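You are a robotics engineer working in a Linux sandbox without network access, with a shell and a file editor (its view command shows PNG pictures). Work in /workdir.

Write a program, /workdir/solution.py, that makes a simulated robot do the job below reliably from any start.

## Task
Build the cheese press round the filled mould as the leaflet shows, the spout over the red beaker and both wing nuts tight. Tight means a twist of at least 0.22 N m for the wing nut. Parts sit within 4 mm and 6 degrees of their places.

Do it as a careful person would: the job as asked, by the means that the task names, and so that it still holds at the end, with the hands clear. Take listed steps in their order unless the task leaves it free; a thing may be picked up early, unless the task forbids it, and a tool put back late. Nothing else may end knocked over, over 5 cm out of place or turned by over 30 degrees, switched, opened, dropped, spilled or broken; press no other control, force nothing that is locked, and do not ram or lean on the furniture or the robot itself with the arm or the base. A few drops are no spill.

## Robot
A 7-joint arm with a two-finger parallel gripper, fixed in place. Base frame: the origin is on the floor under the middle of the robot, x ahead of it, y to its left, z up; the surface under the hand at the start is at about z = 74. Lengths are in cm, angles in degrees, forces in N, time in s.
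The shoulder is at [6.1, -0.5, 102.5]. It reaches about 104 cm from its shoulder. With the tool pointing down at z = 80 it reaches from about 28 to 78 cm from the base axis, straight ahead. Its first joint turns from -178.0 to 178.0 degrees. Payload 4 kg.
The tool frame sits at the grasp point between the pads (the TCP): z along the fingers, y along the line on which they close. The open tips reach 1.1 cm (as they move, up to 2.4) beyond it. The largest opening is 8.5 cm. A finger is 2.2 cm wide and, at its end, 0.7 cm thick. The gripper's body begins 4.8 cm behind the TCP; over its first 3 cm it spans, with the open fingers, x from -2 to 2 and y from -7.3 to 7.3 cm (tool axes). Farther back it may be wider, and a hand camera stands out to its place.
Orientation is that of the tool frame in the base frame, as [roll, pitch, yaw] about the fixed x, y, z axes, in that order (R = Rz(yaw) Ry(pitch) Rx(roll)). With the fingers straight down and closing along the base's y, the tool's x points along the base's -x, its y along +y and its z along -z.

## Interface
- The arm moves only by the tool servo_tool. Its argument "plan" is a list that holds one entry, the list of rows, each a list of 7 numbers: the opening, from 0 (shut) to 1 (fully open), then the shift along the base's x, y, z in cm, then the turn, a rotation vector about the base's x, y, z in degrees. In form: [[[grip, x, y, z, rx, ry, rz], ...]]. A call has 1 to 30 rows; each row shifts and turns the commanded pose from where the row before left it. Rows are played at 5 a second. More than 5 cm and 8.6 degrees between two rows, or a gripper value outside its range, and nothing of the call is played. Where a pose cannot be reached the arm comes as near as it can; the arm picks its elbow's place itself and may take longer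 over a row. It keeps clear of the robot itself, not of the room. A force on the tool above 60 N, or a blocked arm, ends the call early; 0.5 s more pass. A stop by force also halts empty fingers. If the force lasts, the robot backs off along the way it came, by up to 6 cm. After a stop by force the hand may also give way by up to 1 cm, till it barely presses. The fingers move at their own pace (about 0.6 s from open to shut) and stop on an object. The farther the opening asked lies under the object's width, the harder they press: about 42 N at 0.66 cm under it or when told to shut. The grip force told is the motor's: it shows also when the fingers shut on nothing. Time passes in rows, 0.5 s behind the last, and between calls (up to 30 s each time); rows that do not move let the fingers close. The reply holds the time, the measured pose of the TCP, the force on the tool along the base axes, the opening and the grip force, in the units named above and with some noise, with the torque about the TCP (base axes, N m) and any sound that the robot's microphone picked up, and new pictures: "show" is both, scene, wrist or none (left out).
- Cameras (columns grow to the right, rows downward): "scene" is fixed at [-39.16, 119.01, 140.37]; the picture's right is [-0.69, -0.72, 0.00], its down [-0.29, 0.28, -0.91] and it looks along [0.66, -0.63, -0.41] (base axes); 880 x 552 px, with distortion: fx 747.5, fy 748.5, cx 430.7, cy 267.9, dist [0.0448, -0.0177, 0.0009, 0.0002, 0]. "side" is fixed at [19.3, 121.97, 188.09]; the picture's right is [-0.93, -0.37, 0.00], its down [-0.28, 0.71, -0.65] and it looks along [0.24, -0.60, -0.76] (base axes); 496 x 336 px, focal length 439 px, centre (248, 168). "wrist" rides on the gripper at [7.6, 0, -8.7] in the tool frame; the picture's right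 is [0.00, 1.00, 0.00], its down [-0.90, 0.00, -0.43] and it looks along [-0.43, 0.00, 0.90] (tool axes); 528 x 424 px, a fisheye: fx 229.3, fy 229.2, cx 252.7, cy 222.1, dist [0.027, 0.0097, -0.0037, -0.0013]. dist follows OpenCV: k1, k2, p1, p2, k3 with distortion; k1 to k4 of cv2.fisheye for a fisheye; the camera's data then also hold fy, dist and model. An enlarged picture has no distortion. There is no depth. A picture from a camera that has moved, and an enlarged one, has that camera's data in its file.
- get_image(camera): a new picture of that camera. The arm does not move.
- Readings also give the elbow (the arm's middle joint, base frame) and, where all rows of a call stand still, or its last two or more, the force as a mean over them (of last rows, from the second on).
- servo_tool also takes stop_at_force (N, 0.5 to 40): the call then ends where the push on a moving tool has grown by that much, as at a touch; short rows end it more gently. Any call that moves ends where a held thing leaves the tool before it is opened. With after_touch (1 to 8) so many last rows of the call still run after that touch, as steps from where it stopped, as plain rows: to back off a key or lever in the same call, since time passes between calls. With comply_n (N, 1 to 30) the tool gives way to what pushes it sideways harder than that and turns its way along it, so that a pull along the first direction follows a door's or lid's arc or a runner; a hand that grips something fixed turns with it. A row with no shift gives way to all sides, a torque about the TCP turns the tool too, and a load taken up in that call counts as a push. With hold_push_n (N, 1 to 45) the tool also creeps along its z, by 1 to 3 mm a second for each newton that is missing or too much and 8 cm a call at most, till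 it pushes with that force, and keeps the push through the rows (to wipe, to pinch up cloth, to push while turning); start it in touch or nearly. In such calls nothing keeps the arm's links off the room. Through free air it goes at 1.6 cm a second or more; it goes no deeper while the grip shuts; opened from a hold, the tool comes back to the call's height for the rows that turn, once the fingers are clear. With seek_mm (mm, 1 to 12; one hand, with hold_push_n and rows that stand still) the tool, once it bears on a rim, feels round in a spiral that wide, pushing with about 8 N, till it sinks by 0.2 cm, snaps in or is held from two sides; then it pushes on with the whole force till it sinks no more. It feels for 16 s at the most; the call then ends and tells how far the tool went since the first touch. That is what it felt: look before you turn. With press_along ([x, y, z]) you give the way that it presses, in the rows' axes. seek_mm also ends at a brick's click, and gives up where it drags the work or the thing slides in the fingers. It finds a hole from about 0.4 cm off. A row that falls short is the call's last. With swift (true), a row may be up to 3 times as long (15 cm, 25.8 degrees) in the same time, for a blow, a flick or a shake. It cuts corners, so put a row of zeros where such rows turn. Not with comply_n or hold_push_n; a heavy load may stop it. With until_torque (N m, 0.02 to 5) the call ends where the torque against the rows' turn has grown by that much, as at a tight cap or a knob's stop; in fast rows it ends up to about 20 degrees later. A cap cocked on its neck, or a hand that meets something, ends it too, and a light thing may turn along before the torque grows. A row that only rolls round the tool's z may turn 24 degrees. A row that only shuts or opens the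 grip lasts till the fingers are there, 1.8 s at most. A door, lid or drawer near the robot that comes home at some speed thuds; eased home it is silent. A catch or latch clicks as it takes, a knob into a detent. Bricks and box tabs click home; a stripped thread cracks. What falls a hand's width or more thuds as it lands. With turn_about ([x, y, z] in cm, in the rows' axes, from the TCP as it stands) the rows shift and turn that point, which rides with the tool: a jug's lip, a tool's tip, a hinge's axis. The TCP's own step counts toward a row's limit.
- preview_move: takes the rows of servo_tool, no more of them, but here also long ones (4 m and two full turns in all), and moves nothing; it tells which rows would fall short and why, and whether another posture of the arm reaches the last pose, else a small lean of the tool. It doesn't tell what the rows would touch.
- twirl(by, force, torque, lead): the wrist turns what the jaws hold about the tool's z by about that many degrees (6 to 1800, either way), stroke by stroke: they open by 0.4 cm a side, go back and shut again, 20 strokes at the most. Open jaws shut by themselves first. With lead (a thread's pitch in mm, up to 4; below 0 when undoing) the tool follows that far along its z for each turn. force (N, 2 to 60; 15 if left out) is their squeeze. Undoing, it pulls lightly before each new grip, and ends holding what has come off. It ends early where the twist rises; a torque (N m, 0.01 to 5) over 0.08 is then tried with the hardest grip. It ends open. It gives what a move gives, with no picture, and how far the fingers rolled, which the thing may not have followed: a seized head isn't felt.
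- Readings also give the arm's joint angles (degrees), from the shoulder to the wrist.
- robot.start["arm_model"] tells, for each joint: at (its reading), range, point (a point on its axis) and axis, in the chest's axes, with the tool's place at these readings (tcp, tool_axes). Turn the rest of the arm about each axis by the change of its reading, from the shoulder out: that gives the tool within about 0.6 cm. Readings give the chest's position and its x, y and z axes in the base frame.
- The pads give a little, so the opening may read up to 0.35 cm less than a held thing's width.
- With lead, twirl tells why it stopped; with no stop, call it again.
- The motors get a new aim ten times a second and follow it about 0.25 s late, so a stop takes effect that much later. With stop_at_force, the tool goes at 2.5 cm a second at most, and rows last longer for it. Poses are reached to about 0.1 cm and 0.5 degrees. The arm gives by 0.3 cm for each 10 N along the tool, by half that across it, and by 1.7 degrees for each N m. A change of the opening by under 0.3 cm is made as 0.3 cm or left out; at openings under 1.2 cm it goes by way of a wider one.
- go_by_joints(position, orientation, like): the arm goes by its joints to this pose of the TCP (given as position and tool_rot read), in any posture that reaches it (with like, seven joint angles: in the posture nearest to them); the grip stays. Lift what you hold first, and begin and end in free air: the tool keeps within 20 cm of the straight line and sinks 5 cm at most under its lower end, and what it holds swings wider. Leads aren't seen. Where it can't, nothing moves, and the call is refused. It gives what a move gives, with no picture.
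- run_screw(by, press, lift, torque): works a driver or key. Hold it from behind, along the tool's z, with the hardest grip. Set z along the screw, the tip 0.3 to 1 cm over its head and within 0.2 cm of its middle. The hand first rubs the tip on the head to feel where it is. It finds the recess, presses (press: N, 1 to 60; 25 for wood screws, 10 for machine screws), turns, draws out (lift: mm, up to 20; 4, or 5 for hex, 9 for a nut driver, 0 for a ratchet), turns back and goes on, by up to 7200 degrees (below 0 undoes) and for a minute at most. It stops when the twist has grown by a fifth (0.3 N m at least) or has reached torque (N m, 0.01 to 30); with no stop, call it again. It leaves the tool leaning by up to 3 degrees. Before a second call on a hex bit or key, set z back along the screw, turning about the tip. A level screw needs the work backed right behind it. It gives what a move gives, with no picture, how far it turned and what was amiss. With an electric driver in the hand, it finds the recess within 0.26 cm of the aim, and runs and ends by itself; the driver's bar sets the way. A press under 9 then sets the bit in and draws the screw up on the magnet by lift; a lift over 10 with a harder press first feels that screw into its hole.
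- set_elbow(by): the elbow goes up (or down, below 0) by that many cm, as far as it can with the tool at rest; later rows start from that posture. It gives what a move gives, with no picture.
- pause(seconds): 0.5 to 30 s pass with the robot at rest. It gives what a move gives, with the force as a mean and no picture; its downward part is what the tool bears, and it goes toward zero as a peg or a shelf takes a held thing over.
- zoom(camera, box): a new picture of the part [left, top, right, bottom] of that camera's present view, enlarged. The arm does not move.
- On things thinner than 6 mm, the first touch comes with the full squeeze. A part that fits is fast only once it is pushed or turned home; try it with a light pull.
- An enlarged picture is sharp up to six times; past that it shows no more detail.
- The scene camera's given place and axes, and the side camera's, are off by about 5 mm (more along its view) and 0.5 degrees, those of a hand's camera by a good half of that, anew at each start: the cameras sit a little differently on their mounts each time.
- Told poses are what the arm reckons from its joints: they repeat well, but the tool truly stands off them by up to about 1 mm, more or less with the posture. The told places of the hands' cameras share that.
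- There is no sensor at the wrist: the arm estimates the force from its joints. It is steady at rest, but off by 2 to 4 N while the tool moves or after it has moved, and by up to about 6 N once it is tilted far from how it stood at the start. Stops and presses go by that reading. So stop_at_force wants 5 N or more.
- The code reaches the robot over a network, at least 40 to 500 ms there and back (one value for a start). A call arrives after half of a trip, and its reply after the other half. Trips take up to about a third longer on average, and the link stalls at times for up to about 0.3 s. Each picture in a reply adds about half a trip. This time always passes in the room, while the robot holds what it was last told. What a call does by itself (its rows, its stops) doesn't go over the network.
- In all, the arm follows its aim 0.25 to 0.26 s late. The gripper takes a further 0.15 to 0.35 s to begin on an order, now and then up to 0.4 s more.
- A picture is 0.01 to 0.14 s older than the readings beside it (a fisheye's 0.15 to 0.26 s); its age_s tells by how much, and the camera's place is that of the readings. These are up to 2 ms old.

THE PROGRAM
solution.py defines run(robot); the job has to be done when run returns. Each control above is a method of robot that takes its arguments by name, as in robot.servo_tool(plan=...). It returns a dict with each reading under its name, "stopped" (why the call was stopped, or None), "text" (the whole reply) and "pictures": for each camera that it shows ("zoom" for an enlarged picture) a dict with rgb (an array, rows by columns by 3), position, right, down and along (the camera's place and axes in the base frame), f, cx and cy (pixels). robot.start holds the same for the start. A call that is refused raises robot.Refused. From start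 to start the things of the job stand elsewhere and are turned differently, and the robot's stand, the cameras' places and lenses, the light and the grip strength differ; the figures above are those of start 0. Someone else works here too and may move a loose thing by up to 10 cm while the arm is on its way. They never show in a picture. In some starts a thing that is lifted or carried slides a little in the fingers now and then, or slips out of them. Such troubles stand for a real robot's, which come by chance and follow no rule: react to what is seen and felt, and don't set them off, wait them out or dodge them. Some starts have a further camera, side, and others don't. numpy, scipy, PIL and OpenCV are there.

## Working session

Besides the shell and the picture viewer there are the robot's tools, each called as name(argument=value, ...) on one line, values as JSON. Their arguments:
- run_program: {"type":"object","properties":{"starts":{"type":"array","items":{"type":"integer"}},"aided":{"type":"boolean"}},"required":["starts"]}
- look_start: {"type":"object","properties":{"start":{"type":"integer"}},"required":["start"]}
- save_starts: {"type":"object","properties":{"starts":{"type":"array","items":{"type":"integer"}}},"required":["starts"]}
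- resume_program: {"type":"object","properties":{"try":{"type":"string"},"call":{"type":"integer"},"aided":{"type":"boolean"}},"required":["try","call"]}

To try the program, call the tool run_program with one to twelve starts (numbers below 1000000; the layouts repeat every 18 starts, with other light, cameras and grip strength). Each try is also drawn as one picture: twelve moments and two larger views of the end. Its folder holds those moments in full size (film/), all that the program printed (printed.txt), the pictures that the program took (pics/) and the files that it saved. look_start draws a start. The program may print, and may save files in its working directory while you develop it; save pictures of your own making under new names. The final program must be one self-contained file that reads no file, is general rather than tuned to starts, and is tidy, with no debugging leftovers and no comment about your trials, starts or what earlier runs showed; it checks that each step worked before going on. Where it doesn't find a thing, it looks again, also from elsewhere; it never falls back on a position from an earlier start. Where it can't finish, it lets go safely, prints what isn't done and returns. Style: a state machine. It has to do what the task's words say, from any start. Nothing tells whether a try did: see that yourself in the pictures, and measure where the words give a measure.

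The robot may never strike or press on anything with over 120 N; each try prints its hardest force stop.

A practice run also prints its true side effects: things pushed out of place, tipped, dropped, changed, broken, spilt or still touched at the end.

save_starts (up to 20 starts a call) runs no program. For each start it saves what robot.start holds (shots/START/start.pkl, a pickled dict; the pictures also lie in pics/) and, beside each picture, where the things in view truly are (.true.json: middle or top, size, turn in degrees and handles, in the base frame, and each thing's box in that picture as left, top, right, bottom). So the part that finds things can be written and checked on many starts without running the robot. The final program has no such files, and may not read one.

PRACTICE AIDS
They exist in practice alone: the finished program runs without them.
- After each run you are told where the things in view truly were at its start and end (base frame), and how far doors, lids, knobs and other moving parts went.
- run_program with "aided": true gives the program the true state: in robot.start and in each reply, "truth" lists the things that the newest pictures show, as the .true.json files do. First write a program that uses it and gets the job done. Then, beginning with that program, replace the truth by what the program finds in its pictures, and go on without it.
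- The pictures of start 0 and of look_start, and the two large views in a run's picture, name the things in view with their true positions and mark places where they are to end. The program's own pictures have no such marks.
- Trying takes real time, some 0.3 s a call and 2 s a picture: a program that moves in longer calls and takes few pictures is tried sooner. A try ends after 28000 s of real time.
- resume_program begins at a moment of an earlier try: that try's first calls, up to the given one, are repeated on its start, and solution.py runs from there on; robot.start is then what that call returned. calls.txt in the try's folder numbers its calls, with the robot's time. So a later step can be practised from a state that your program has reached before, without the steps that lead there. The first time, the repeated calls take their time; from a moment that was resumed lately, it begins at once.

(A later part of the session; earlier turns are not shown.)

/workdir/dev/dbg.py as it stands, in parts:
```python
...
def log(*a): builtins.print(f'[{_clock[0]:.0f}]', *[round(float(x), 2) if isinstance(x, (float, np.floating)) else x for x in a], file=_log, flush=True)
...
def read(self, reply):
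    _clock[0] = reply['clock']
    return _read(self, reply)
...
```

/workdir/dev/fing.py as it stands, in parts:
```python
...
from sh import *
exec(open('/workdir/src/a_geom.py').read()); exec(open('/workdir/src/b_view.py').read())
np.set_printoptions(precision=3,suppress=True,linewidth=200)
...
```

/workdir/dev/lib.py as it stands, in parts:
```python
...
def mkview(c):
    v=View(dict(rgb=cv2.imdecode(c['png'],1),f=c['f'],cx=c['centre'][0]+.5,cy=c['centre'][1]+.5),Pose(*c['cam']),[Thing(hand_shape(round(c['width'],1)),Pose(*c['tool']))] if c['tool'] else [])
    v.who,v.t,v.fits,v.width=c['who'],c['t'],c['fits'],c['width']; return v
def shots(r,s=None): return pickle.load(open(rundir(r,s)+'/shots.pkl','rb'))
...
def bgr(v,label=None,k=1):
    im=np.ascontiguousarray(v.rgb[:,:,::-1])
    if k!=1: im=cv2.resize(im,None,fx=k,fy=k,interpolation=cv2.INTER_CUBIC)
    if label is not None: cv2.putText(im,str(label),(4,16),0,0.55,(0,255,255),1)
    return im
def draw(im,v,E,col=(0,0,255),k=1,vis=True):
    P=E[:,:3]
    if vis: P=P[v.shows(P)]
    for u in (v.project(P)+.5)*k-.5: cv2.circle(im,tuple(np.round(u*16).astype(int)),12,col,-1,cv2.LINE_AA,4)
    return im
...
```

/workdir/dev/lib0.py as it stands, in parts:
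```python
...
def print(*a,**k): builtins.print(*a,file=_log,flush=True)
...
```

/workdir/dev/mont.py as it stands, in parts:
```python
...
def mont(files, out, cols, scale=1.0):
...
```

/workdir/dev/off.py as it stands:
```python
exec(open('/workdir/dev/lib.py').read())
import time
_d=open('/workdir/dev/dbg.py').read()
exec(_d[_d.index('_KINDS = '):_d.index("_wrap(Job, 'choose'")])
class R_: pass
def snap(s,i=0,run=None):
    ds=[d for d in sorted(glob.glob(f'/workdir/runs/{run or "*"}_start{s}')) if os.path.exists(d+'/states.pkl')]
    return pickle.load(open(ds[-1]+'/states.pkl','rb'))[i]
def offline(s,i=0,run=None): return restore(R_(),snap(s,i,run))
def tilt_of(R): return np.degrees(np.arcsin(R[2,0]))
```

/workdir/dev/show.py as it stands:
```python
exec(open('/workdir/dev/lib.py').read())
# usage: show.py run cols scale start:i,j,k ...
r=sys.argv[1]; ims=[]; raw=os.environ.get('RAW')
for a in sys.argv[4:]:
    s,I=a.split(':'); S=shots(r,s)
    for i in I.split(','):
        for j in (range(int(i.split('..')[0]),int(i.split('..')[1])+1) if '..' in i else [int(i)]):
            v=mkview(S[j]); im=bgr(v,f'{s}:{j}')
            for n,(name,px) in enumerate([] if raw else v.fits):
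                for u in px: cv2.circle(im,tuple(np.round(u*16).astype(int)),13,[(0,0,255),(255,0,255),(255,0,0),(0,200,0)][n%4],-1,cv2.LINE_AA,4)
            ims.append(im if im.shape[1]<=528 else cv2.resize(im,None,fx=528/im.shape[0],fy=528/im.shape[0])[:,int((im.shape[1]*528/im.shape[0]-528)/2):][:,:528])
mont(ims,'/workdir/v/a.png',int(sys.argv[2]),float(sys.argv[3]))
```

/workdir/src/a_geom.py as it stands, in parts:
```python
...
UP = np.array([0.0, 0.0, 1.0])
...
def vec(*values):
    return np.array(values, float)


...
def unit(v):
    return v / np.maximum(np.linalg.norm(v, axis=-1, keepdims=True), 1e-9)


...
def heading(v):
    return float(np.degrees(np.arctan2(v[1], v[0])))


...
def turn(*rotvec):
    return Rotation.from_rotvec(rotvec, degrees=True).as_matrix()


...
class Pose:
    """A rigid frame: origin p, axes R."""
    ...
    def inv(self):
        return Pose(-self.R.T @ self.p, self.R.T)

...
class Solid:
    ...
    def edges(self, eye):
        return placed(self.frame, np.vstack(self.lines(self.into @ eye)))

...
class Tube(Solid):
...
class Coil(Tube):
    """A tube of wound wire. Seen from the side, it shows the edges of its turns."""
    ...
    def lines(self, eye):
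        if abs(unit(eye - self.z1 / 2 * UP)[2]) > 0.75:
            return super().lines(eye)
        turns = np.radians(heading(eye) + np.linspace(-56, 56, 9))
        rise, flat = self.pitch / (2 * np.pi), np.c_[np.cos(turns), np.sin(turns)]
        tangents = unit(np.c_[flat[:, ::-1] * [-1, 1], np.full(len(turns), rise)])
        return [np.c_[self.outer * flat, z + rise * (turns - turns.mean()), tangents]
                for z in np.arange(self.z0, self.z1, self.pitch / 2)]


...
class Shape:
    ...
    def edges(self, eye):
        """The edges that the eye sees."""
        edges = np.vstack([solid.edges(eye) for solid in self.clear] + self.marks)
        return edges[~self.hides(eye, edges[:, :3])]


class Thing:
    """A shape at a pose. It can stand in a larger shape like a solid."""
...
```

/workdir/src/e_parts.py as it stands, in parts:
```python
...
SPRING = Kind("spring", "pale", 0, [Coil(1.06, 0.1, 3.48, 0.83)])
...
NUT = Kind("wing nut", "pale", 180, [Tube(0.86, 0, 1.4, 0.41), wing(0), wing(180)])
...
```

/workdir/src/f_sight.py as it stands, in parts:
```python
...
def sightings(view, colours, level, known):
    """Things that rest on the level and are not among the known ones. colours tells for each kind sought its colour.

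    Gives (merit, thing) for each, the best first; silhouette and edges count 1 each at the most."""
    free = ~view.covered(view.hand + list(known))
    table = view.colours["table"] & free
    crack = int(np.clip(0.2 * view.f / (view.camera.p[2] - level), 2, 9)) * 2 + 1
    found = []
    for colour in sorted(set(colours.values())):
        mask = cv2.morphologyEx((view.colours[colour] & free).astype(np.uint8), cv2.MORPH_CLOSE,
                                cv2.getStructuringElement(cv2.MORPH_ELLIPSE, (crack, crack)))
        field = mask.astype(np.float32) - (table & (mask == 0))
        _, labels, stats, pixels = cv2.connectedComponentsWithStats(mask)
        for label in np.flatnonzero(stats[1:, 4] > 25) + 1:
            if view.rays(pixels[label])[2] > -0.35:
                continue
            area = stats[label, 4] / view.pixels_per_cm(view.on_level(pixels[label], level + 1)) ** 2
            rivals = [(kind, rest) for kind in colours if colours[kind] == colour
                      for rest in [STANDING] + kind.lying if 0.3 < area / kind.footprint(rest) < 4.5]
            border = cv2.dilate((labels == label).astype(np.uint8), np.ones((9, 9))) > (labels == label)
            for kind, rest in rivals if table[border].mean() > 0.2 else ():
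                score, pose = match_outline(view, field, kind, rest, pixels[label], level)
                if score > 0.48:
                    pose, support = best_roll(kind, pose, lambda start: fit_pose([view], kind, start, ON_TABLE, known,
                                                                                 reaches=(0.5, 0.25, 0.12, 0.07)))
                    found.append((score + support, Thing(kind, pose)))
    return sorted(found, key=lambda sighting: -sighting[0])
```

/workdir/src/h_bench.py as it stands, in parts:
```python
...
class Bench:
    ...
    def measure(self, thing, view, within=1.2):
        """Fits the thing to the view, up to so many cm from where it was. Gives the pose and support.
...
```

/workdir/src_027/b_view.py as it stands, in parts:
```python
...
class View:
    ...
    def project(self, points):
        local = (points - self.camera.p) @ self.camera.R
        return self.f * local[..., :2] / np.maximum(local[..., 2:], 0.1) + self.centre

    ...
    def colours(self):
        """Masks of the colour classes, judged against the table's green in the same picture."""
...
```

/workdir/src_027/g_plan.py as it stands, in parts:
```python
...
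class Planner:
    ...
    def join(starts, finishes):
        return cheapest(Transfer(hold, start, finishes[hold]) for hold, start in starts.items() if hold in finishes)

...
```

```bash
cd /workdir; for s in 0 3 5 8; do echo "--- $s"; grep -a -E "==|DROP|RECOVERED|SETBACK|STOP| grip|Error|File|fit approach|held d" runs/028_start$s/log.txt | grep -a -v "wing nut #.* sup 0.[0-4]" | cut -c1-105 | sed 's/the commanded.*//' | head -48; done
```

```text
--- 0
[70] == spring cost 1.1 tilt 26 az -77->30 lean 0>0 w2.2
[82]   fit approach spring #39 sup 0.87 [ 54.24 -12.17  74.  ] yaw -82.86 lean 0.0
[91]   grip 1.2 2.2 35.1
[93]     held d [ 0.02 -0.02  0.03] [-0.18  0.4  -0.08]
[98] DROP spring 9.7 [ 62.89 -26.47  79.81] 25.57
[114] == spring cost 34.7 tilt 42 az 41->-0 lean 90>0 w2.2
[126]   fit approach spring #47 sup 0.72 [ 61.94 -24.66  75.07] yaw -49.42 lean 90.0
[135]   grip 1.2 2.04 41.8
[137]     held d [0.36 0.01 0.09] [ 0.02 -2.2  -0.03]
[142]     held d [0.28 0.01 0.19] [ 0.03 -0.66 -0.05]
[150] == spring cost 1.4 tilt 26 az 60->30 lean 0>0 w2.2
[155]   fit approach spring #50 sup 0.89 [ 41.82 -17.18  74.01] yaw 58.50 lean 0.0
[164]   grip 1.2 2.16 33.3
[166]     held d [0.03 0.01 0.08] [-0.06  0.24 -0.03]
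[168]     held d [0.04 0.01 0.16] [ 0.03 -0.25  0.01]
[178] RECOVERED spring
[178] == wing nut cost 37.9 tilt -30 az 98->60 lean 90>0 w4.5
[184]   fit approach wing nut #53 sup 0.73 [ 51.61 -21.72  74.86] yaw -172.22 lean 90.0
[190]   grip 3.5 4.48 37.9
[192]     held d [-0.02 -0.01 -0.02] [-0.13 -0.97  0.19]
[199] DROP wing nut 4.91 [ 50.8  -14.64  76.46] 61.14
[213] == wing nut cost 2.7 tilt 16 az -26->70 lean 0>0 w4.5
[220]   fit approach wing nut #61 sup 0.74 [ 51.04 -14.77  74.01] yaw -115.98 lean 0.0
[229]   grip 3.5 4.48 34.0
[231]     held d [0.01 0.   0.06] [-0.21  1.04  0.16]
[233]     held d [0.03 0.01 0.07] [-0.19  0.62  0.12]
[242] RECOVERED wing nut
[242] == spring cost 1.4 tilt 26 az 59->30 lean 0>0 w2.2
[249]   fit approach spring #64 sup 0.93 [ 41.83 -17.3   74.01] yaw 54.18 lean 0.0
[258]   grip 1.2 2.12 41.4
[260]     held d [-0.    0.01  0.  ] [0.07 0.24 0.03]
[266] DROP spring 4.83 [ 40.97 -22.38  75.07] 25.84
[284] == spring cost 1.4 tilt 26 az 57->30 lean 0>0 w2.2
[295]   fit approach spring #72 sup 0.91 [ 40.82 -22.19  74.01] yaw 56.99 lean 0.0
[304]   grip 1.2 2.04 41.9
[306]     held d [0.02 0.01 0.  ] [-0.04  0.26 -0.02]
[308]     held d [0.02 0.01 0.  ] [ 0.    0.38 -0.  ]
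[317] RECOVERED spring
[317] == wing nut cost 2.7 tilt 16 az -26->70 lean 0>0 w4.5
[340]   fit approach wing nut #75 sup 0.73 [ 51.05 -14.77  74.01] yaw -116.25 lean 0.0
[349]   grip 3.5 4.48 33.0
[351]     held d [-0.01 -0.   -0.03] [ 0.01 -0.29  0.04]
[355] DROP wing nut 9.3 [ 49.56 -14.76  80.48] 16.36
[447] SETBACK the wing nut does not sit on its rod as it should
[538] SETBACK the wing nut does not sit on its rod as it should
--- 3
[63] == spring cost 0.4 tilt 26 az -31->25 lean 0>0 w2.2
[70]   fit approach spring #52 sup 0.87 [76.71 -8.58 74.  ] yaw -35.66 lean 0.0
[77]   grip 1.2 2.19 32.2
[79]     held d [-0.05 -0.01 -0.01] [-0.05 -0.12 -0.02]
[84] DROP spring 9.67 [ 49.73 -30.19  80.28] 23.64
[109] == spring cost 35.8 tilt 42 az 23->255 lean 90>0 w2.2
[118]   fit approach spring #60 sup 0.81 [ 61.86 -32.74  75.04] yaw -70.58 lean 90.0
[126]   grip 1.2 2.04 35.2
[128]     held d [-0.05  0.04 -0.46] [ 0.09 -1.82 -0.17]
[133]     held d [-0.09  0.01 -0.45] [ 0.05  0.01 -0.07]
[142] == spring cost 1.1 tilt 26 az 30->25 lean 0>0 w2.2
[147]   fit approach spring #63 sup 0.88 [ 48.15 -28.71  73.98] yaw 29.46 lean 0.0
[154]   grip 1.2 2.04 28.4
[156]     held d [0.05 0.02 0.07] [0.19 0.32 0.09]
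[158]     held d [0.08 0.02 0.06] [0.28 0.25 0.13]
[165] RECOVERED spring
[165] == wing nut cost 37.5 tilt -30 az 73->60 lean 90>0 w4.5
[170]   fit approach wing nut #66 sup 0.68 [46.6   6.7  74.86] yaw 164.56 lean 90.0
[177]   grip 3.5 4.49 31.0
[179]     held d [-0.03  0.   -0.02] [-0.14 -0.5   0.07]
[184] DROP wing nut 8.38 [47.54 32.56 79.66] 45.44
[194] == wing nut cost 38.9 tilt -30 az 191->60 lean 90>0 w4.5
[203]   fit approach wing nut #74 sup 0.67 [45.19 31.73 74.84] yaw -75.90 lean 90.0
[210] SETBACK the fingers missed the wing nut
[223] == wing nut cost 38.5 tilt -30 az 181->60 lean 90>0 w4.5
[232]   fit approach wing nut #81 sup 0.67 [46.06 32.23 74.84] yaw -85.50 lean 90.0
[239] SETBACK the fingers missed the wing nut
[253] == wing nut cost 36.8 tilt 50 az -32->90 lean 90>0 w4.5
[260]   fit approach wing nut #88 sup 0.73 [46.64 32.73 74.84] yaw -120.24 lean 90.0
[260]   fit approach wing nut #88 sup 0.64 [46.65 32.74 74.84] yaw -118.55 lean 90.0
[260]   fit approach wing nut #88 sup 0.79 [46.62 32.71 74.84] yaw -121.81 lean 90.0
[268]   grip 3.5 4.4 34.7
[270]     held d [-0.03 -0.    0.01] [ 0.21  0.97 -0.19]
[276]     held d [-0.04 -0.    0.  ] [ 0.09  1.1  -0.11]
[283] == wing nut cost 2.7 tilt 28 az 90->63 lean 0>0 w4.5
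[291]   fit approach wing nut #91 sup 0.73 [53.99  8.88 73.98] yaw 17.47 lean 0.0
[298]   grip 3.5 4.49 31.1
[300]     held d [-0.    0.01 -0.  ] [-0.06 -0.48  0.05]
[301]     held d [-0.06  0.    0.04] [-0.07  0.42  0.11]
[309] RECOVERED wing nut
[309] == spring cost 1.1 tilt 26 az 29->25 lean 0>0 w2.2
[315]   fit approach spring #94 sup 0.88 [ 48.12 -28.73  73.98] yaw 27.37 lean 0.0
[322]   grip 1.2 2.04 35.2
[324]     held d [-0.04  0.02 -0.02] [ 0.08 -0.08  0.03]
[332] DROP spring 11.87 [ 49.68 -30.15  82.43] 23.78
[356] == spring cost 34.8 tilt 42 az 71->255 lean 90>0 w2.2
[364]   fit approach spring #102 sup 0.84 [ 57.68 -23.21  75.04] yaw -22.16 lean 90.0
[370]   grip 1.2 2.04 35.0
--- 5
[78] == spring cost 0.3 tilt 26 az -28->17 lean 0>0 w2.2
[86]   fit approach spring #43 sup 0.86 [ 78.96 -14.52  74.  ] yaw -27.78 lean 0.0
[95]   grip 1.2 2.16 26.4
[97]     held d [-0.01  0.   -0.04] [ 0.03 -0.1   0.02]
[103] DROP spring 10.99 [ 51.7  -34.21  81.64] 23.89
[130] == spring cost 36.5 tilt 40 az 17->-15 lean 90>0 w2.2
[140]   fit approach spring #51 sup 0.78 [ 63.71 -29.07  75.09] yaw -67.30 lean 90.0
[149]   grip 1.2 2.09 23.9
[151]     held d [ 0.13  0.02 -0.03] [ 0.07  0.3  -0.14]
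[161]     held d [ 0.15  0.01 -0.05] [ 0.02 -0.08 -0.05]
[170] == spring cost 1.2 tilt 26 az -30->17 lean 0>0 w2.2
[174]   fit approach spring #54 sup 0.85 [41.85 31.02 74.03] yaw -36.24 lean 0.0
[184]   grip 1.2 2.2 27.5
[186]     held d [ 0.03 -0.01  0.02] [-0.09 -0.13 -0.04]
[188]     held d [ 0.03 -0.01  0.01] [-0.06 -0.18 -0.03]
[197] RECOVERED spring
[197] == wing nut cost 37.6 tilt -30 az 97->240 lean 90>0 w4.5
[205]   fit approach wing nut #57 sup 0.72 [44.31  3.62 74.86] yaw -172.72 lean 90.0
[214]   grip 3.5 4.48 25.8
[216]     held d [-0.02  0.   -0.01] [-0.13 -1.04  0.1 ]
[224] DROP wing nut 11.97 [ 48.97 -32.23  83.5 ] 61.05
[300] == wing nut cost 1.9 tilt 28 az -67->50 lean 0>0 w4.5
[309]   fit approach wing nut #104 sup 0.74 [ 62.07 -46.25  74.03] yaw -157.04 lean 0.0
[318]   grip 3.5 4.48 24.7
[320]     held d [ 0.04 -0.   -0.  ] [ 0.01 -1.51 -0.02]
[323]     held d [ 0.04  0.   -0.  ] [ 0.02 -1.68 -0.  ]
[332] RECOVERED wing nut
[332] == spring cost 1.2 tilt 26 az 114->17 lean 0>0 w2.2
[345]   fit approach spring #107 sup 0.92 [41.75 31.04 74.03] yaw 108.78 lean 0.0
[355]   grip 1.2 2.16 27.3
[357]     held d [0.   0.02 0.02] [-0.01 -0.44 -0.01]
[365] DROP spring 10.19 [ 49.71 -32.23  80.72] 23.65
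[397] == spring cost 35.0 tilt 42 az 262->-15 lean 90>0 w2.2
[408]   fit approach spring #115 sup 0.81 [ 50.6  -37.31  75.09] yaw 171.37 lean 90.0
[417]   grip 1.2 2.03 23.7
[419]     held d [-0.03 -0.    0.  ] [ 0.02  0.32 -0.03]
[428]     held d [ 0.    0.01 -0.01] [ 0.03 -0.15 -0.05]
[438] == spring cost 1.2 tilt 26 az -30->17 lean 0>0 w2.2
[442]   fit approach spring #118 sup 0.91 [41.9  31.12 74.03] yaw -34.49 lean 0.0
[450]   grip 1.2 2.2 27.6
[452]     held d [ 0.01 -0.   -0.  ] [-0.17 -0.13 -0.08]
[454]     held d [ 0.01 -0.01 -0.  ] [-0.2  -0.13 -0.1 ]
[463] RECOVERED spring
[463] == wing nut cost 1.9 tilt 28 az -67->50 lean 0>0 w4.5
[475]   fit approach wing nut #121 sup 0.80 [ 62.15 -46.28  74.03] yaw -157.47 lean 0.0
[484]   grip 3.5 4.48 25.4
[487]     held d [ 0.02  0.02 -0.01] [ 0.07 -0.43 -0.16]
[491] DROP wing nut 7.99 [ 50.48 -33.41  79.1 ] 1.86
--- 8
[71] == spring cost 3.3 tilt 18 az 90->47 lean 0>0 w2.2
[78]   fit approach spring #45 sup 0.84 [31.17 -6.69 74.  ] yaw 85.37 lean 0.0
[86]   grip 1.2 2.16 22.3
[87]     held d [0.06 0.01 0.01] [ 0.03 -1.    0.01]
[93] DROP spring 10.94 [ 53.21 -22.65  81.01] 18.92
[108] == spring cost 36.1 tilt -22 az -39->-90 lean 90>0 w2.2
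[116]   fit approach spring #53 sup 0.74 [ 53.4  -16.57  74.99] yaw 50.21 lean 90.0
[124]   grip 1.2 2.05 19.2
[126]     held d [-0.56 -0.02  0.17] [-0.1   0.71 -0.29]
[130]   STOP stopped in row 17: the arm was blocked; 
[130] SETBACK the arm was stopped on its way: stopped in row 17: the arm was blocked; 
[133]   STOP stopped in row 2: the arm was blocked; 
[133] SETBACK the arm was stopped on its way: stopped in row 2: the arm was blocked; 
[138]     held d [-0.55 -0.02  0.15] [-0.1   0.78 -0.3 ]
[146] == spring cost 37.3 tilt -30 az -40->60 lean 90>0 w2.2
[150]   fit approach spring #56 sup 0.81 [ 53.27 -16.38  74.99] yaw 50.11 lean 90.0
[158]   grip 1.2 2.05 19.5
[160]     held d [0.   0.01 0.02] [0.05 0.06 0.11]
[166]     held d [0.   0.01 0.02] [-0.08  0.05 -0.12]
[174] == spring cost 0.7 tilt 18 az 0->47 lean 0>0 w2.2
[178]   fit approach spring #59 sup 0.74 [ 61.98 -28.9   73.93] yaw -1.47 lean 0.0
[187]   grip 1.2 2.19 21.8
[188]     held d [0.1  0.01 0.05] [-0.15 -1.22 -0.05]
[190]     held d [0.06 0.01 0.11] [ 0.1  -0.02  0.03]
[199] RECOVERED spring
[199] == wing nut cost 46.9 tilt 10 az 139->270 lean 90>90 w4.5
[207]   fit approach wing nut #62 sup 0.55 [34.71  4.65 74.86] yaw 48.20 lean 90.0
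[207]   fit approach wing nut #62 sup 0.52 [34.71  4.73 74.86] yaw 44.52 lean 90.0
[207]   fit approach wing nut #62 sup 0.56 [34.57  4.61 74.86] yaw 52.14 lean 90.0
[214]   grip 3.5 4.48 20.7
[216]     held d [-0.02  0.02  0.01] [-0.07  0.34  0.1 ]
[224] DROP wing nut 4.6 [ 53.59 -25.87  76.79] 80.52
[242] == wing nut cost 42.6 tilt 50 az -44->-30 lean 90>0 w4.5
[252]   fit approach wing nut #71 sup 0.73 [ 51.68 -23.72  74.79] yaw -132.69 lean 90.0
[252]   fit approach wing nut #71 sup 0.64 [ 51.69 -23.71  74.79] yaw -130.79 lean 90.0
[252]   fit approach wing nut #71 sup 0.76 [ 51.67 -23.73  74.79] yaw -134.22 lean 90.0
[260]   grip 3.5 4.4 23.7
[262]     held d [0.   0.   0.06] [ 0.14  1.42 -0.17]
[266]     held d [ 0.03 -0.    0.06] [-0.03  0.72  0.05]
[275] == wing nut cost 0.5 tilt 0 az -30->126 lean 0>0 w4.5
[278]   fit approach wing nut #74 sup 0.72 [ 37.93 -26.98  73.93] yaw -103.32 lean 0.0
[287]   grip 3.5 4.43 20.8
[289]     held d [-0.07  0.    0.02] [-0.1   2.08  0.09]
[291]     held d [-0.03  0.    0.  ] [-0.04  0.71  0.04]
[299] RECOVERED wing nut
[299] == spring cost 0.7 tilt 18 az -1->36 lean 0>0 w2.2
[303]   fit approach spring #77 sup 0.66 [ 61.99 -28.86  73.93] yaw -2.34 lean 0.0
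[311]   grip 1.2 2.19 22.2
```

```bash
cd /workdir; awk -F'[][]' '$2>=124 && $2<=147' runs/028_start8/log.txt | cut -c1-210; echo; awk -F'[][]' '$2>=311' runs/028_start8/log.txt | grep -a -v "fit measure_held" | cut -c1-170 | tail -42; echo; awk -F'[][]' '$2>=491' runs/028_start5/log.txt | grep -a -v -E "fit measure_held|  q " | cut -c1-150 | tail;  echo; awk -F'[][]' '$2>=370' runs/028_start3/log.txt | grep -a -E "==|DROP|RECOVERED|SETBACK|STOP| grip|Error|File" | cut -c1-100
```

```text
[124]   grip 1.2 2.05 19.2
[126]   fit measure_held spring #54 sup 0.49 [ 53.44 -16.62  79.08] yaw 49.95 lean 88.9
[126]   fit measure_held spring #54 sup 0.78 [ 52.84 -16.14  79.  ] yaw 50.42 lean 89.4
[126]     held d [-0.56 -0.02  0.17] [-0.1   0.71 -0.29]
[130]   STOP stopped in row 17: the arm was blocked; the commanded pose is now the measured one [] [ 31.3  86.8  76.3  60.3 -15.9  56.7 -87.1]
[130] SETBACK the arm was stopped on its way: stopped in row 17: the arm was blocked; the commanded pose is now the measured one
[130] RECOVER the arm was stopped on its way: stopped in row 17: the arm was blocked; the commanded pose is now the measured one
[133]   STOP stopped in row 2: the arm was blocked; the commanded pose is now the measured one [] [ 30.4  88.   77.   57.  -15.4  59.9 -89.3]
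[133] SETBACK the arm was stopped on its way: stopped in row 2: the arm was blocked; the commanded pose is now the measured one
[133] RECOVER the arm was stopped on its way: stopped in row 2: the arm was blocked; the commanded pose is now the measured one
[138]      q [-17  62  19  55 -21  88  -6] [-24  61   0  55  -7  86 -14] 1
[138]   fit measure_held spring #55 sup 0.83 [ 53.47 -16.33  78.86] yaw 49.95 lean 90.2
[138]   fit measure_held spring #55 sup 0.83 [ 53.48 -16.35  78.87] yaw 50.02 lean 90.1
[138]     held d [-0.55 -0.02  0.15] [-0.1   0.78 -0.3 ]
[140]   feel short 0.0 off mm [ 0.31  1.21 -0.53] F [ 0.  -1.8  1.2]
[143]   feel short 0.4 off mm [0.31 1.11 3.97] F [ 0.3 -3.2  2.1]
[146] == spring cost 37.3 tilt -30 az -40->60 lean 90>0 w2.2

[455]   feel short 0.0 off mm [-0.22 -0.4  -0.4 ] F [-1.2 -2.7 -0.5]
[458]   feel short 0.16 off mm [ 0.18 -0.6   1.6 ] F [-0.5  0.1  1.9]
[461] RECOVERED wing nut
[461] == spring cost 1.3 tilt 26 az 264->51 lean 0>0 w2.2
[465]      q [ 42  60  72 106 -41  49 -54] [   1   39    0  104   37   46 -125] 1
[469]   fit approach spring #102 sup 0.88 [ 50.16 -13.13  73.93] yaw -100.13 lean 0.0
[475]   feel short 0.0 off mm [-0.93 -0.44 -0.24] F [-0.5 -0.1  0.2]
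[477]   grip 1.2 2.16 21.7
[479]     held d [-0.03 -0.02 -0.01] [-0.3   0.71 -0.14]
[482]      q [-64  41 -33 107  33  42 -30] [-42  36   0 108   0  36   0] 2
[484] DROP spring 6.05 [ 37.07 -28.19  76.17] 25.31
[484] RECOVER dropped
[495]      q [ -67    7 -105  105   11   52   -9] [ 33  -3   0 107   0  51   0] 1
[495]   fit fit_base base #104 sup 0.95 [50.63 29.17 73.94] yaw -83.76 lean 0.0
[501]   REBEND [ 29.   3.  -4. 100.   0.  51.   0.] [ 44.62  25.17 108.86] None
[506]      q [ -6 -23  22 120  17  58 -21] [-42 -20   0 119   0  55   0] 1
[506]   found spring [ 35.91 -27.83  74.99] yaw -110 lean 90 #106
[506] == spring cost 37.3 tilt -30 az -20->-90 lean 90>0 w2.2
[514]      q [-19  54  33  84 -14  77  33] [-37  51   0  83   8  75  13] 1
[514]   fit approach spring #110 sup 0.79 [ 32.62 -26.6   74.99] yaw 69.86 lean 90.0
[518]   feel short 0.0 off mm [-0.42 -0.75 -0.66] F [ 2.2 -3.5  3. ]
[520]   grip 1.2 2.05 24.5
[522]     held d [ 0.04 -0.01  0.02] [0.04 0.06 0.05]
[526]   STOP stopped in row 18: the arm was blocked (forearm on something outside); the commanded pose is now the measured one [] [ 36.5  87.6  87.5  64.4 -30.4  65.  -76
[526] SETBACK the arm was stopped on its way: stopped in row 18: the arm was blocked (forearm on something outside); the commanded pose is now the measured one
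[526] RECOVER the arm was stopped on its way: stopped in row 18: the arm was blocked (forearm on something outside); the commanded pose is now the measured one
[529]   STOP stopped in row 3: the arm was blocked (forearm on something outside); the commanded pose is now the measured one [] [ 32.9  87.8  87.5  55.7 -30.2  67.9 -81.
[529] SETBACK the arm was stopped on its way: stopped in row 3: the arm was blocked (forearm on something outside); the commanded pose is now the measured one
[529] RECOVER the arm was stopped on its way: stopped in row 3: the arm was blocked (forearm on something outside); the commanded pose is now the measured one
[534]      q [-27  51  18  84  -3  75  24] [-37  51   0  83   9  75  13] 1
[534]     held d [ 0.03 -0.01  0.02] [ 0.01  0.15 -0.01]
[537]   feel short 0.0 off mm [-0.41 -0.04 -1.12] F [ 0.2 -4.   0.6]
[539]   feel short 0.29 off mm [-0.01 -0.44  2.88] F [ 0.3 -2.3  1.5]
[542] == spring cost 38.1 tilt -22 az -20->-90 lean 90>0 w2.2
[547]      q [-28  45  17  92  -4  65  25] [-38  44   0  92   7  65  14] 1
[547]   fit approach spring #113 sup 0.81 [ 33.16 -26.86  74.99] yaw 68.45 lean 90.0
[554]   feel short 0.0 off mm [-0.15 -0.3   0.45] F [ 0.8 -2.1  0. ]
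[555]   grip 1.2 2.05 19.3
[557]     held d [-0.46 -0.01  0.24] [ 0.15 -0.49  0.22]
[561]   STOP stopped in row 18: the arm was blocked (forearm on something outside); the commanded pose is now the measured one [] [ 38.   87.4  80.9  63.3 -15.3  63.1 -88
[561] SETBACK the arm was stopped on its way: stopped in row 18: the arm was blocked (forearm on something outside); the commanded pose is now the measured one
[561] cpu 39.38

[579]   feel short 0.0 off mm [-0.18 -0.12  0.29] F [ 2.2 -1.3  1.3]
[582]   feel short 0.29 off mm [-0.08  0.08  2.89] F [ 0.8 -0.7  2.7]
[586] == wing nut cost 35.9 tilt 50 az 210->-60 lean 90>0 w4.5
[597]   fit approach wing nut #139 sup 0.66 [ 48.93 -33.59  74.89] yaw 119.77 lean 90.0
[597]   fit approach wing nut #139 sup 0.66 [ 48.93 -33.59  74.89] yaw 120.91 lean 90.0
[597]   fit approach wing nut #139 sup 0.49 [ 48.88 -33.55  74.89] yaw 117.00 lean 90.0
[605]   feel short 0.0 off mm [-0.02  0.12 -0.47] F [ 3.3 -0.7  1.1]
[606]   grip 3.5 4.39 24.7
[608]     held d [-0.   -0.02  0.02] [-0.01  0.88  0.1 ]
[608] cpu 49.21

[370]   grip 1.2 2.04 35.0
[386] == spring cost 1.1 tilt 26 az 30->25 lean 0>0 w2.2
[398]   grip 1.2 2.04 27.7
[409] RECOVERED spring
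[409] == wing nut cost 2.7 tilt 28 az -73->63 lean 0>0 w4.5
[423]   grip 3.5 4.49 31.2
[430] DROP wing nut 8.82 [47.24 32.43 79.91] 29.22
[497] SETBACK the wing nut does not sit on its rod as it should
[561] SETBACK the wing nut does not sit on its rod as it should
```

```bash
cd /workdir; python3 dev/show.py 28 4 0.75 0:78..81 3:74,81,88 8:53
```

```text
(no output)
```

View /workdir/v/a.png

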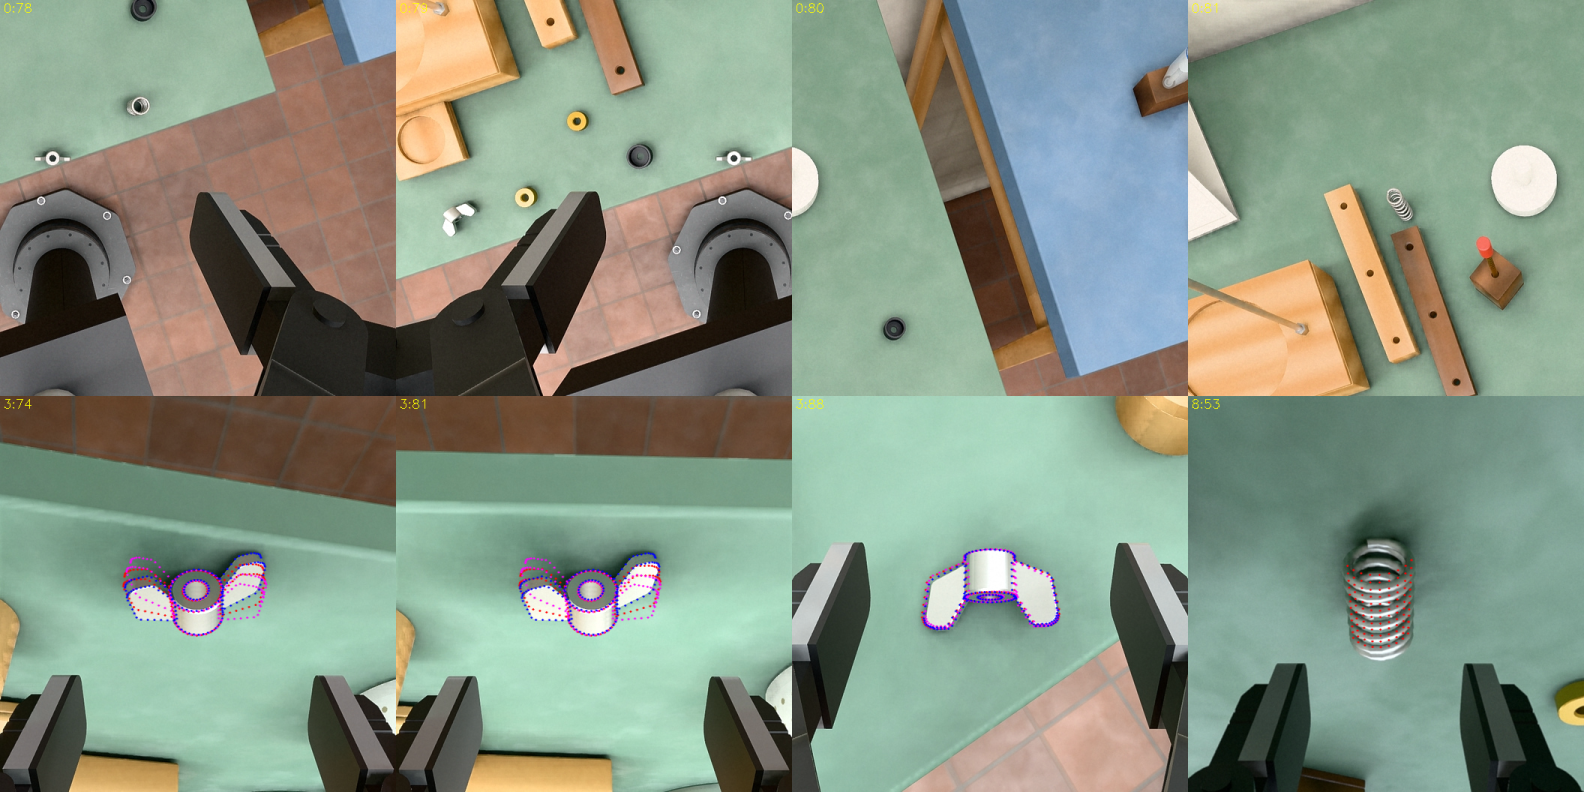

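```bash
cd /workdir; cat > dev/k13.py <<'E'
exec(open('/workdir/dev/off.py').read())
ims=[]
for a in sys.argv[2:]:
    s,i=map(int,a.split(':')); S=shots(sys.argv[1],s); v=mkview(S[i]); im=bgr(v,a)
    m=np.dstack([v.colours['pale'],v.colours['any'],v.colours['table']]).astype(np.uint8)*255
    for col in ('own','any'):
        r=sightings(v,{k:(k.colour if col=='own' else 'any') for k in (NUT,)},74,[])
        print(s,i,S[i]['who'][-16:],col,[(t.kind.name,round(m,2),round(t.pose.lean),t.pose.p[:2].round().tolist()) for m,t in r][:4])
    ims+=[im,m]
mont(ims,'/workdir/v/a.png',4,.75)
E
python3 - <<'E'
exec(open('/workdir/dev/off.py').read())
for s,t0,t1 in ((3,430,470),(5,224,300),(0,355,400)):
    print(s,[(i,c['who'][-8:]) for i,c in enumerate(shots(28,s)) if t0<c['t']<t1 and 'close_up' in c['who']])
E
python3 dev/k13.py 28 0:78 0:79 3:112 3:113
```

```text
3 [(110, 'close_up')]
5 [(59, 'close_up'), (63, 'close_up'), (72, 'close_up'), (85, 'close_up')]
0 [(77, 'close_up')]
0 78 survey/scan own []
0 78 survey/scan any []
0 79 survey/scan own [('wing nut', 1.71, 90, [43.0, 25.0]), ('wing nut', 1.27, 124, [43.0, 25.0]), ('wing nut', 1.09, 0, [43.0, 24.0])]
0 79 survey/scan any [('wing nut', 1.68, 90, [43.0, 25.0]), ('wing nut', 1.28, 124, [43.0, 25.0]), ('wing nut', 1.06, 0, [43.0, 23.0]), ('wing nut', 0.96, 0, [42.0, 16.0])]
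3 112 survey/scan own []
3 112 survey/scan any []
3 113 survey/scan own []
3 113 survey/scan any [('wing nut', 0.9, 0, [72.0, 0.0])]
```

View /workdir/v/a.png

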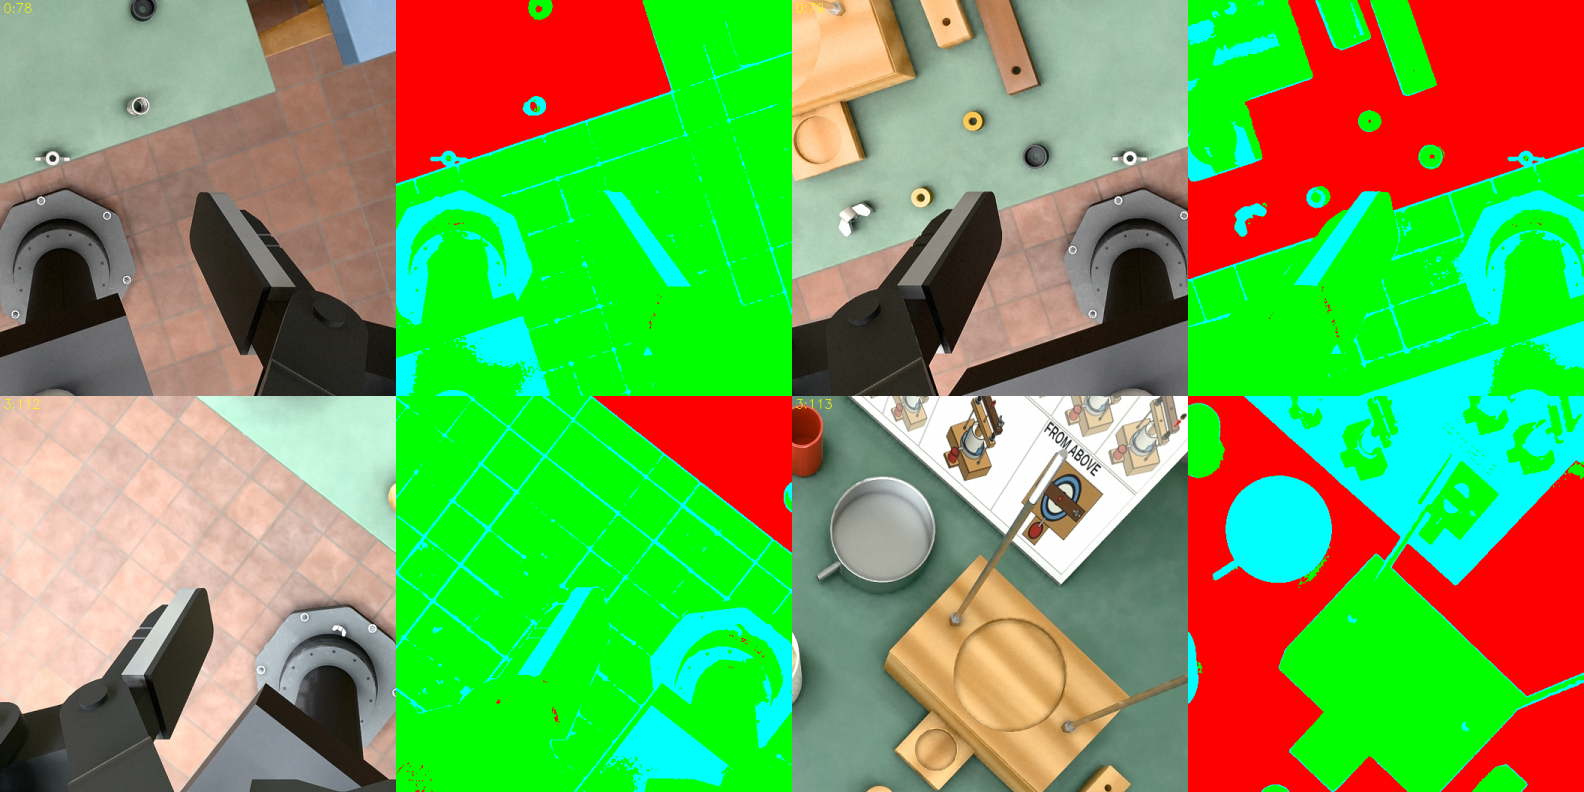

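```bash
cd /workdir; python3 - <<'E'
def sub(f,a,b):
    s=open(f).read(); assert s.count(a)==1,(f,a,s.count(a)); open(f,'w').write(s.replace(a,b))
sub('src/f_sight.py','''    crack = int(''','''    inner = cv2.findNonZero(cv2.erode(table.astype(np.uint8), np.ones((7, 7))))
    if inner is None:
        return []
    top = cv2.fillConvexPoly(np.zeros(table.shape, np.uint8), cv2.convexHull(inner), 1)
    crack = int(''')
sub('src/f_sight.py','connectedComponentsWithStats(mask)','connectedComponentsWithStats(mask & top)')
sub('src/a_geom.py','''        if abs(unit(eye - self.z1 / 2 * UP)[2]) > 0.75:
            return super().lines(eye)
''','''        if abs(unit(eye - self.z1 / 2 * UP)[2]) > 0.75:
            return super().lines(eye)
''')
E
cat > dev/k14.py <<'E'
exec(open('/workdir/dev/off.py').read())
import re
def mk(ends,z0,z1,n,arc,cnt,switch):
    def lines(self,eye):
        if abs(unit(eye-self.z1/2*UP)[2])>switch: return Tube.lines(self,eye)
        t=np.radians(heading(eye)+np.linspace(-arc,arc,cnt)); rise=.57/2/np.pi; flat=np.c_[np.cos(t),np.sin(t)]
        tg=unit(np.c_[flat[:,::-1]*[-1,1],np.full(len(t),rise)])
        return [np.c_[self.outer*flat,z+rise*(t-t.mean()),tg] for z in np.linspace(z0,z1,n)]+(Tube.lines(self,eye) if ends else [])
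    return lines
cases=[]
for s in (0,3,5,8):
    S=shots(28,s); L=open(f'/workdir/runs/028_start{s}/log.txt',errors='ignore').read()
    for m in re.finditer(r'fit approach spring #(\d+) sup \S+ \[(.*?)\] yaw (\S+) lean 90',L):
        cases.append((s,int(m[1]),mkview(S[int(m[1])]),Pose(vec(*m[2].split()),turn(0,0,float(m[3]))@turn(90,0,0))))
b=offline(0,0,'028').bench; b.loose=[]
for name,f in dict(old=mk(0,.1,3.235,12,56,9,.75),ends=mk(1,.37,3.22,11,56,7,.75),ends5=mk(1,.37,3.22,11,48,5,.75),tube=mk(1,.37,3.22,11,56,7,0)).items():
    Coil.lines=f; out=[]; ims=[]
    for s,i,v,p in cases:
        r=[b.measure(Thing(SPRING,p@Pose((dx,0,dz),turn(0,a,0))),v) for dx,dz,a in ((.1,.3,4),(-.1,-.2,-4))]
        out.append(f"{r[0][1]:.2f}/{(p.inv()@r[0][0].p)[2]:+.1f},{(p.inv()@r[1][0].p)[2]:+.1f}")
        im=draw(bgr(v,f'{s}:{i}'),v,Thing(SPRING,r[0][0]).edges(v.camera.p)); c=v.project(p@vec(0,0,1.7)).astype(int); ims.append(im[max(0,c[1]-130):c[1]+130,c[0]-110:c[0]+110])
    print(name,' '.join(out))
    if name==sys.argv[1]: mont(ims,'/workdir/v/a.png',6,1.2)
E
python3 dev/k14.py ends; python3 dev/k13.py 28 0:78 0:79 >/tmp/a.txt; python3 dev/k14.py ends >/dev/null; cat /tmp/a.txt
```

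```text
old 0.74/-0.0,-0.0 0.78/-0.0,+0.0 0.87/+0.0,-0.0 0.76/+0.0,+0.0 0.89/-0.3,-0.0 0.64/-0.0,-0.1 0.68/+0.0,+0.0 0.82/+0.0,+0.0 0.69/+0.0,+0.0 0.81/+0.3,+0.6
ends 0.69/-0.3,-0.3 0.74/-0.2,-0.3 0.74/-0.2,-0.2 0.61/-0.3,-0.3 0.78/-0.5,-0.5 0.68/-0.7,-0.7 0.68/+0.0,+0.0 0.51/-0.2,-0.2 0.69/+0.0,+0.0 0.83/-0.5,+0.0
ends5 0.71/-0.3,-0.3 0.75/-0.2,-0.3 0.74/-0.2,-0.2 0.59/-0.3,-0.6 0.78/-0.5,-0.5 0.69/-0.7,-0.7 0.68/+0.0,+0.0 0.49/-0.2,-0.2 0.69/+0.0,+0.0 0.85/-0.5,+0.0
tube 0.64/-0.3,-1.0 0.86/+0.1,+0.1 0.87/-0.2,-0.2 0.61/-0.4,-0.6 0.70/-0.5,-0.4 0.68/-0.8,-0.7 0.68/+0.0,+0.0 0.55/-0.2,-0.2 0.69/+0.0,+0.0 0.79/-0.6,-0.6
0 78 survey/scan own [('wing nut', 1.53, 0, [38.0, -10.0])]
0 78 survey/scan any [('wing nut', 1.47, 0, [38.0, -10.0])]
0 79 survey/scan own [('wing nut', 1.7, 90, [43.0, 25.0]), ('wing nut', 1.54, 0, [38.0, -10.0]), ('wing nut', 1.23, 124, [43.0, 25.0]), ('wing nut', 1.05, 0, [43.0, 24.0])]
0 79 survey/scan any [('wing nut', 1.7, 90, [43.0, 25.0]), ('wing nut', 1.47, 0, [38.0, -10.0]), ('wing nut', 1.25, 124, [43.0, 25.0]), ('wing nut', 1.0, 0, [43.0, 23.0])]
```

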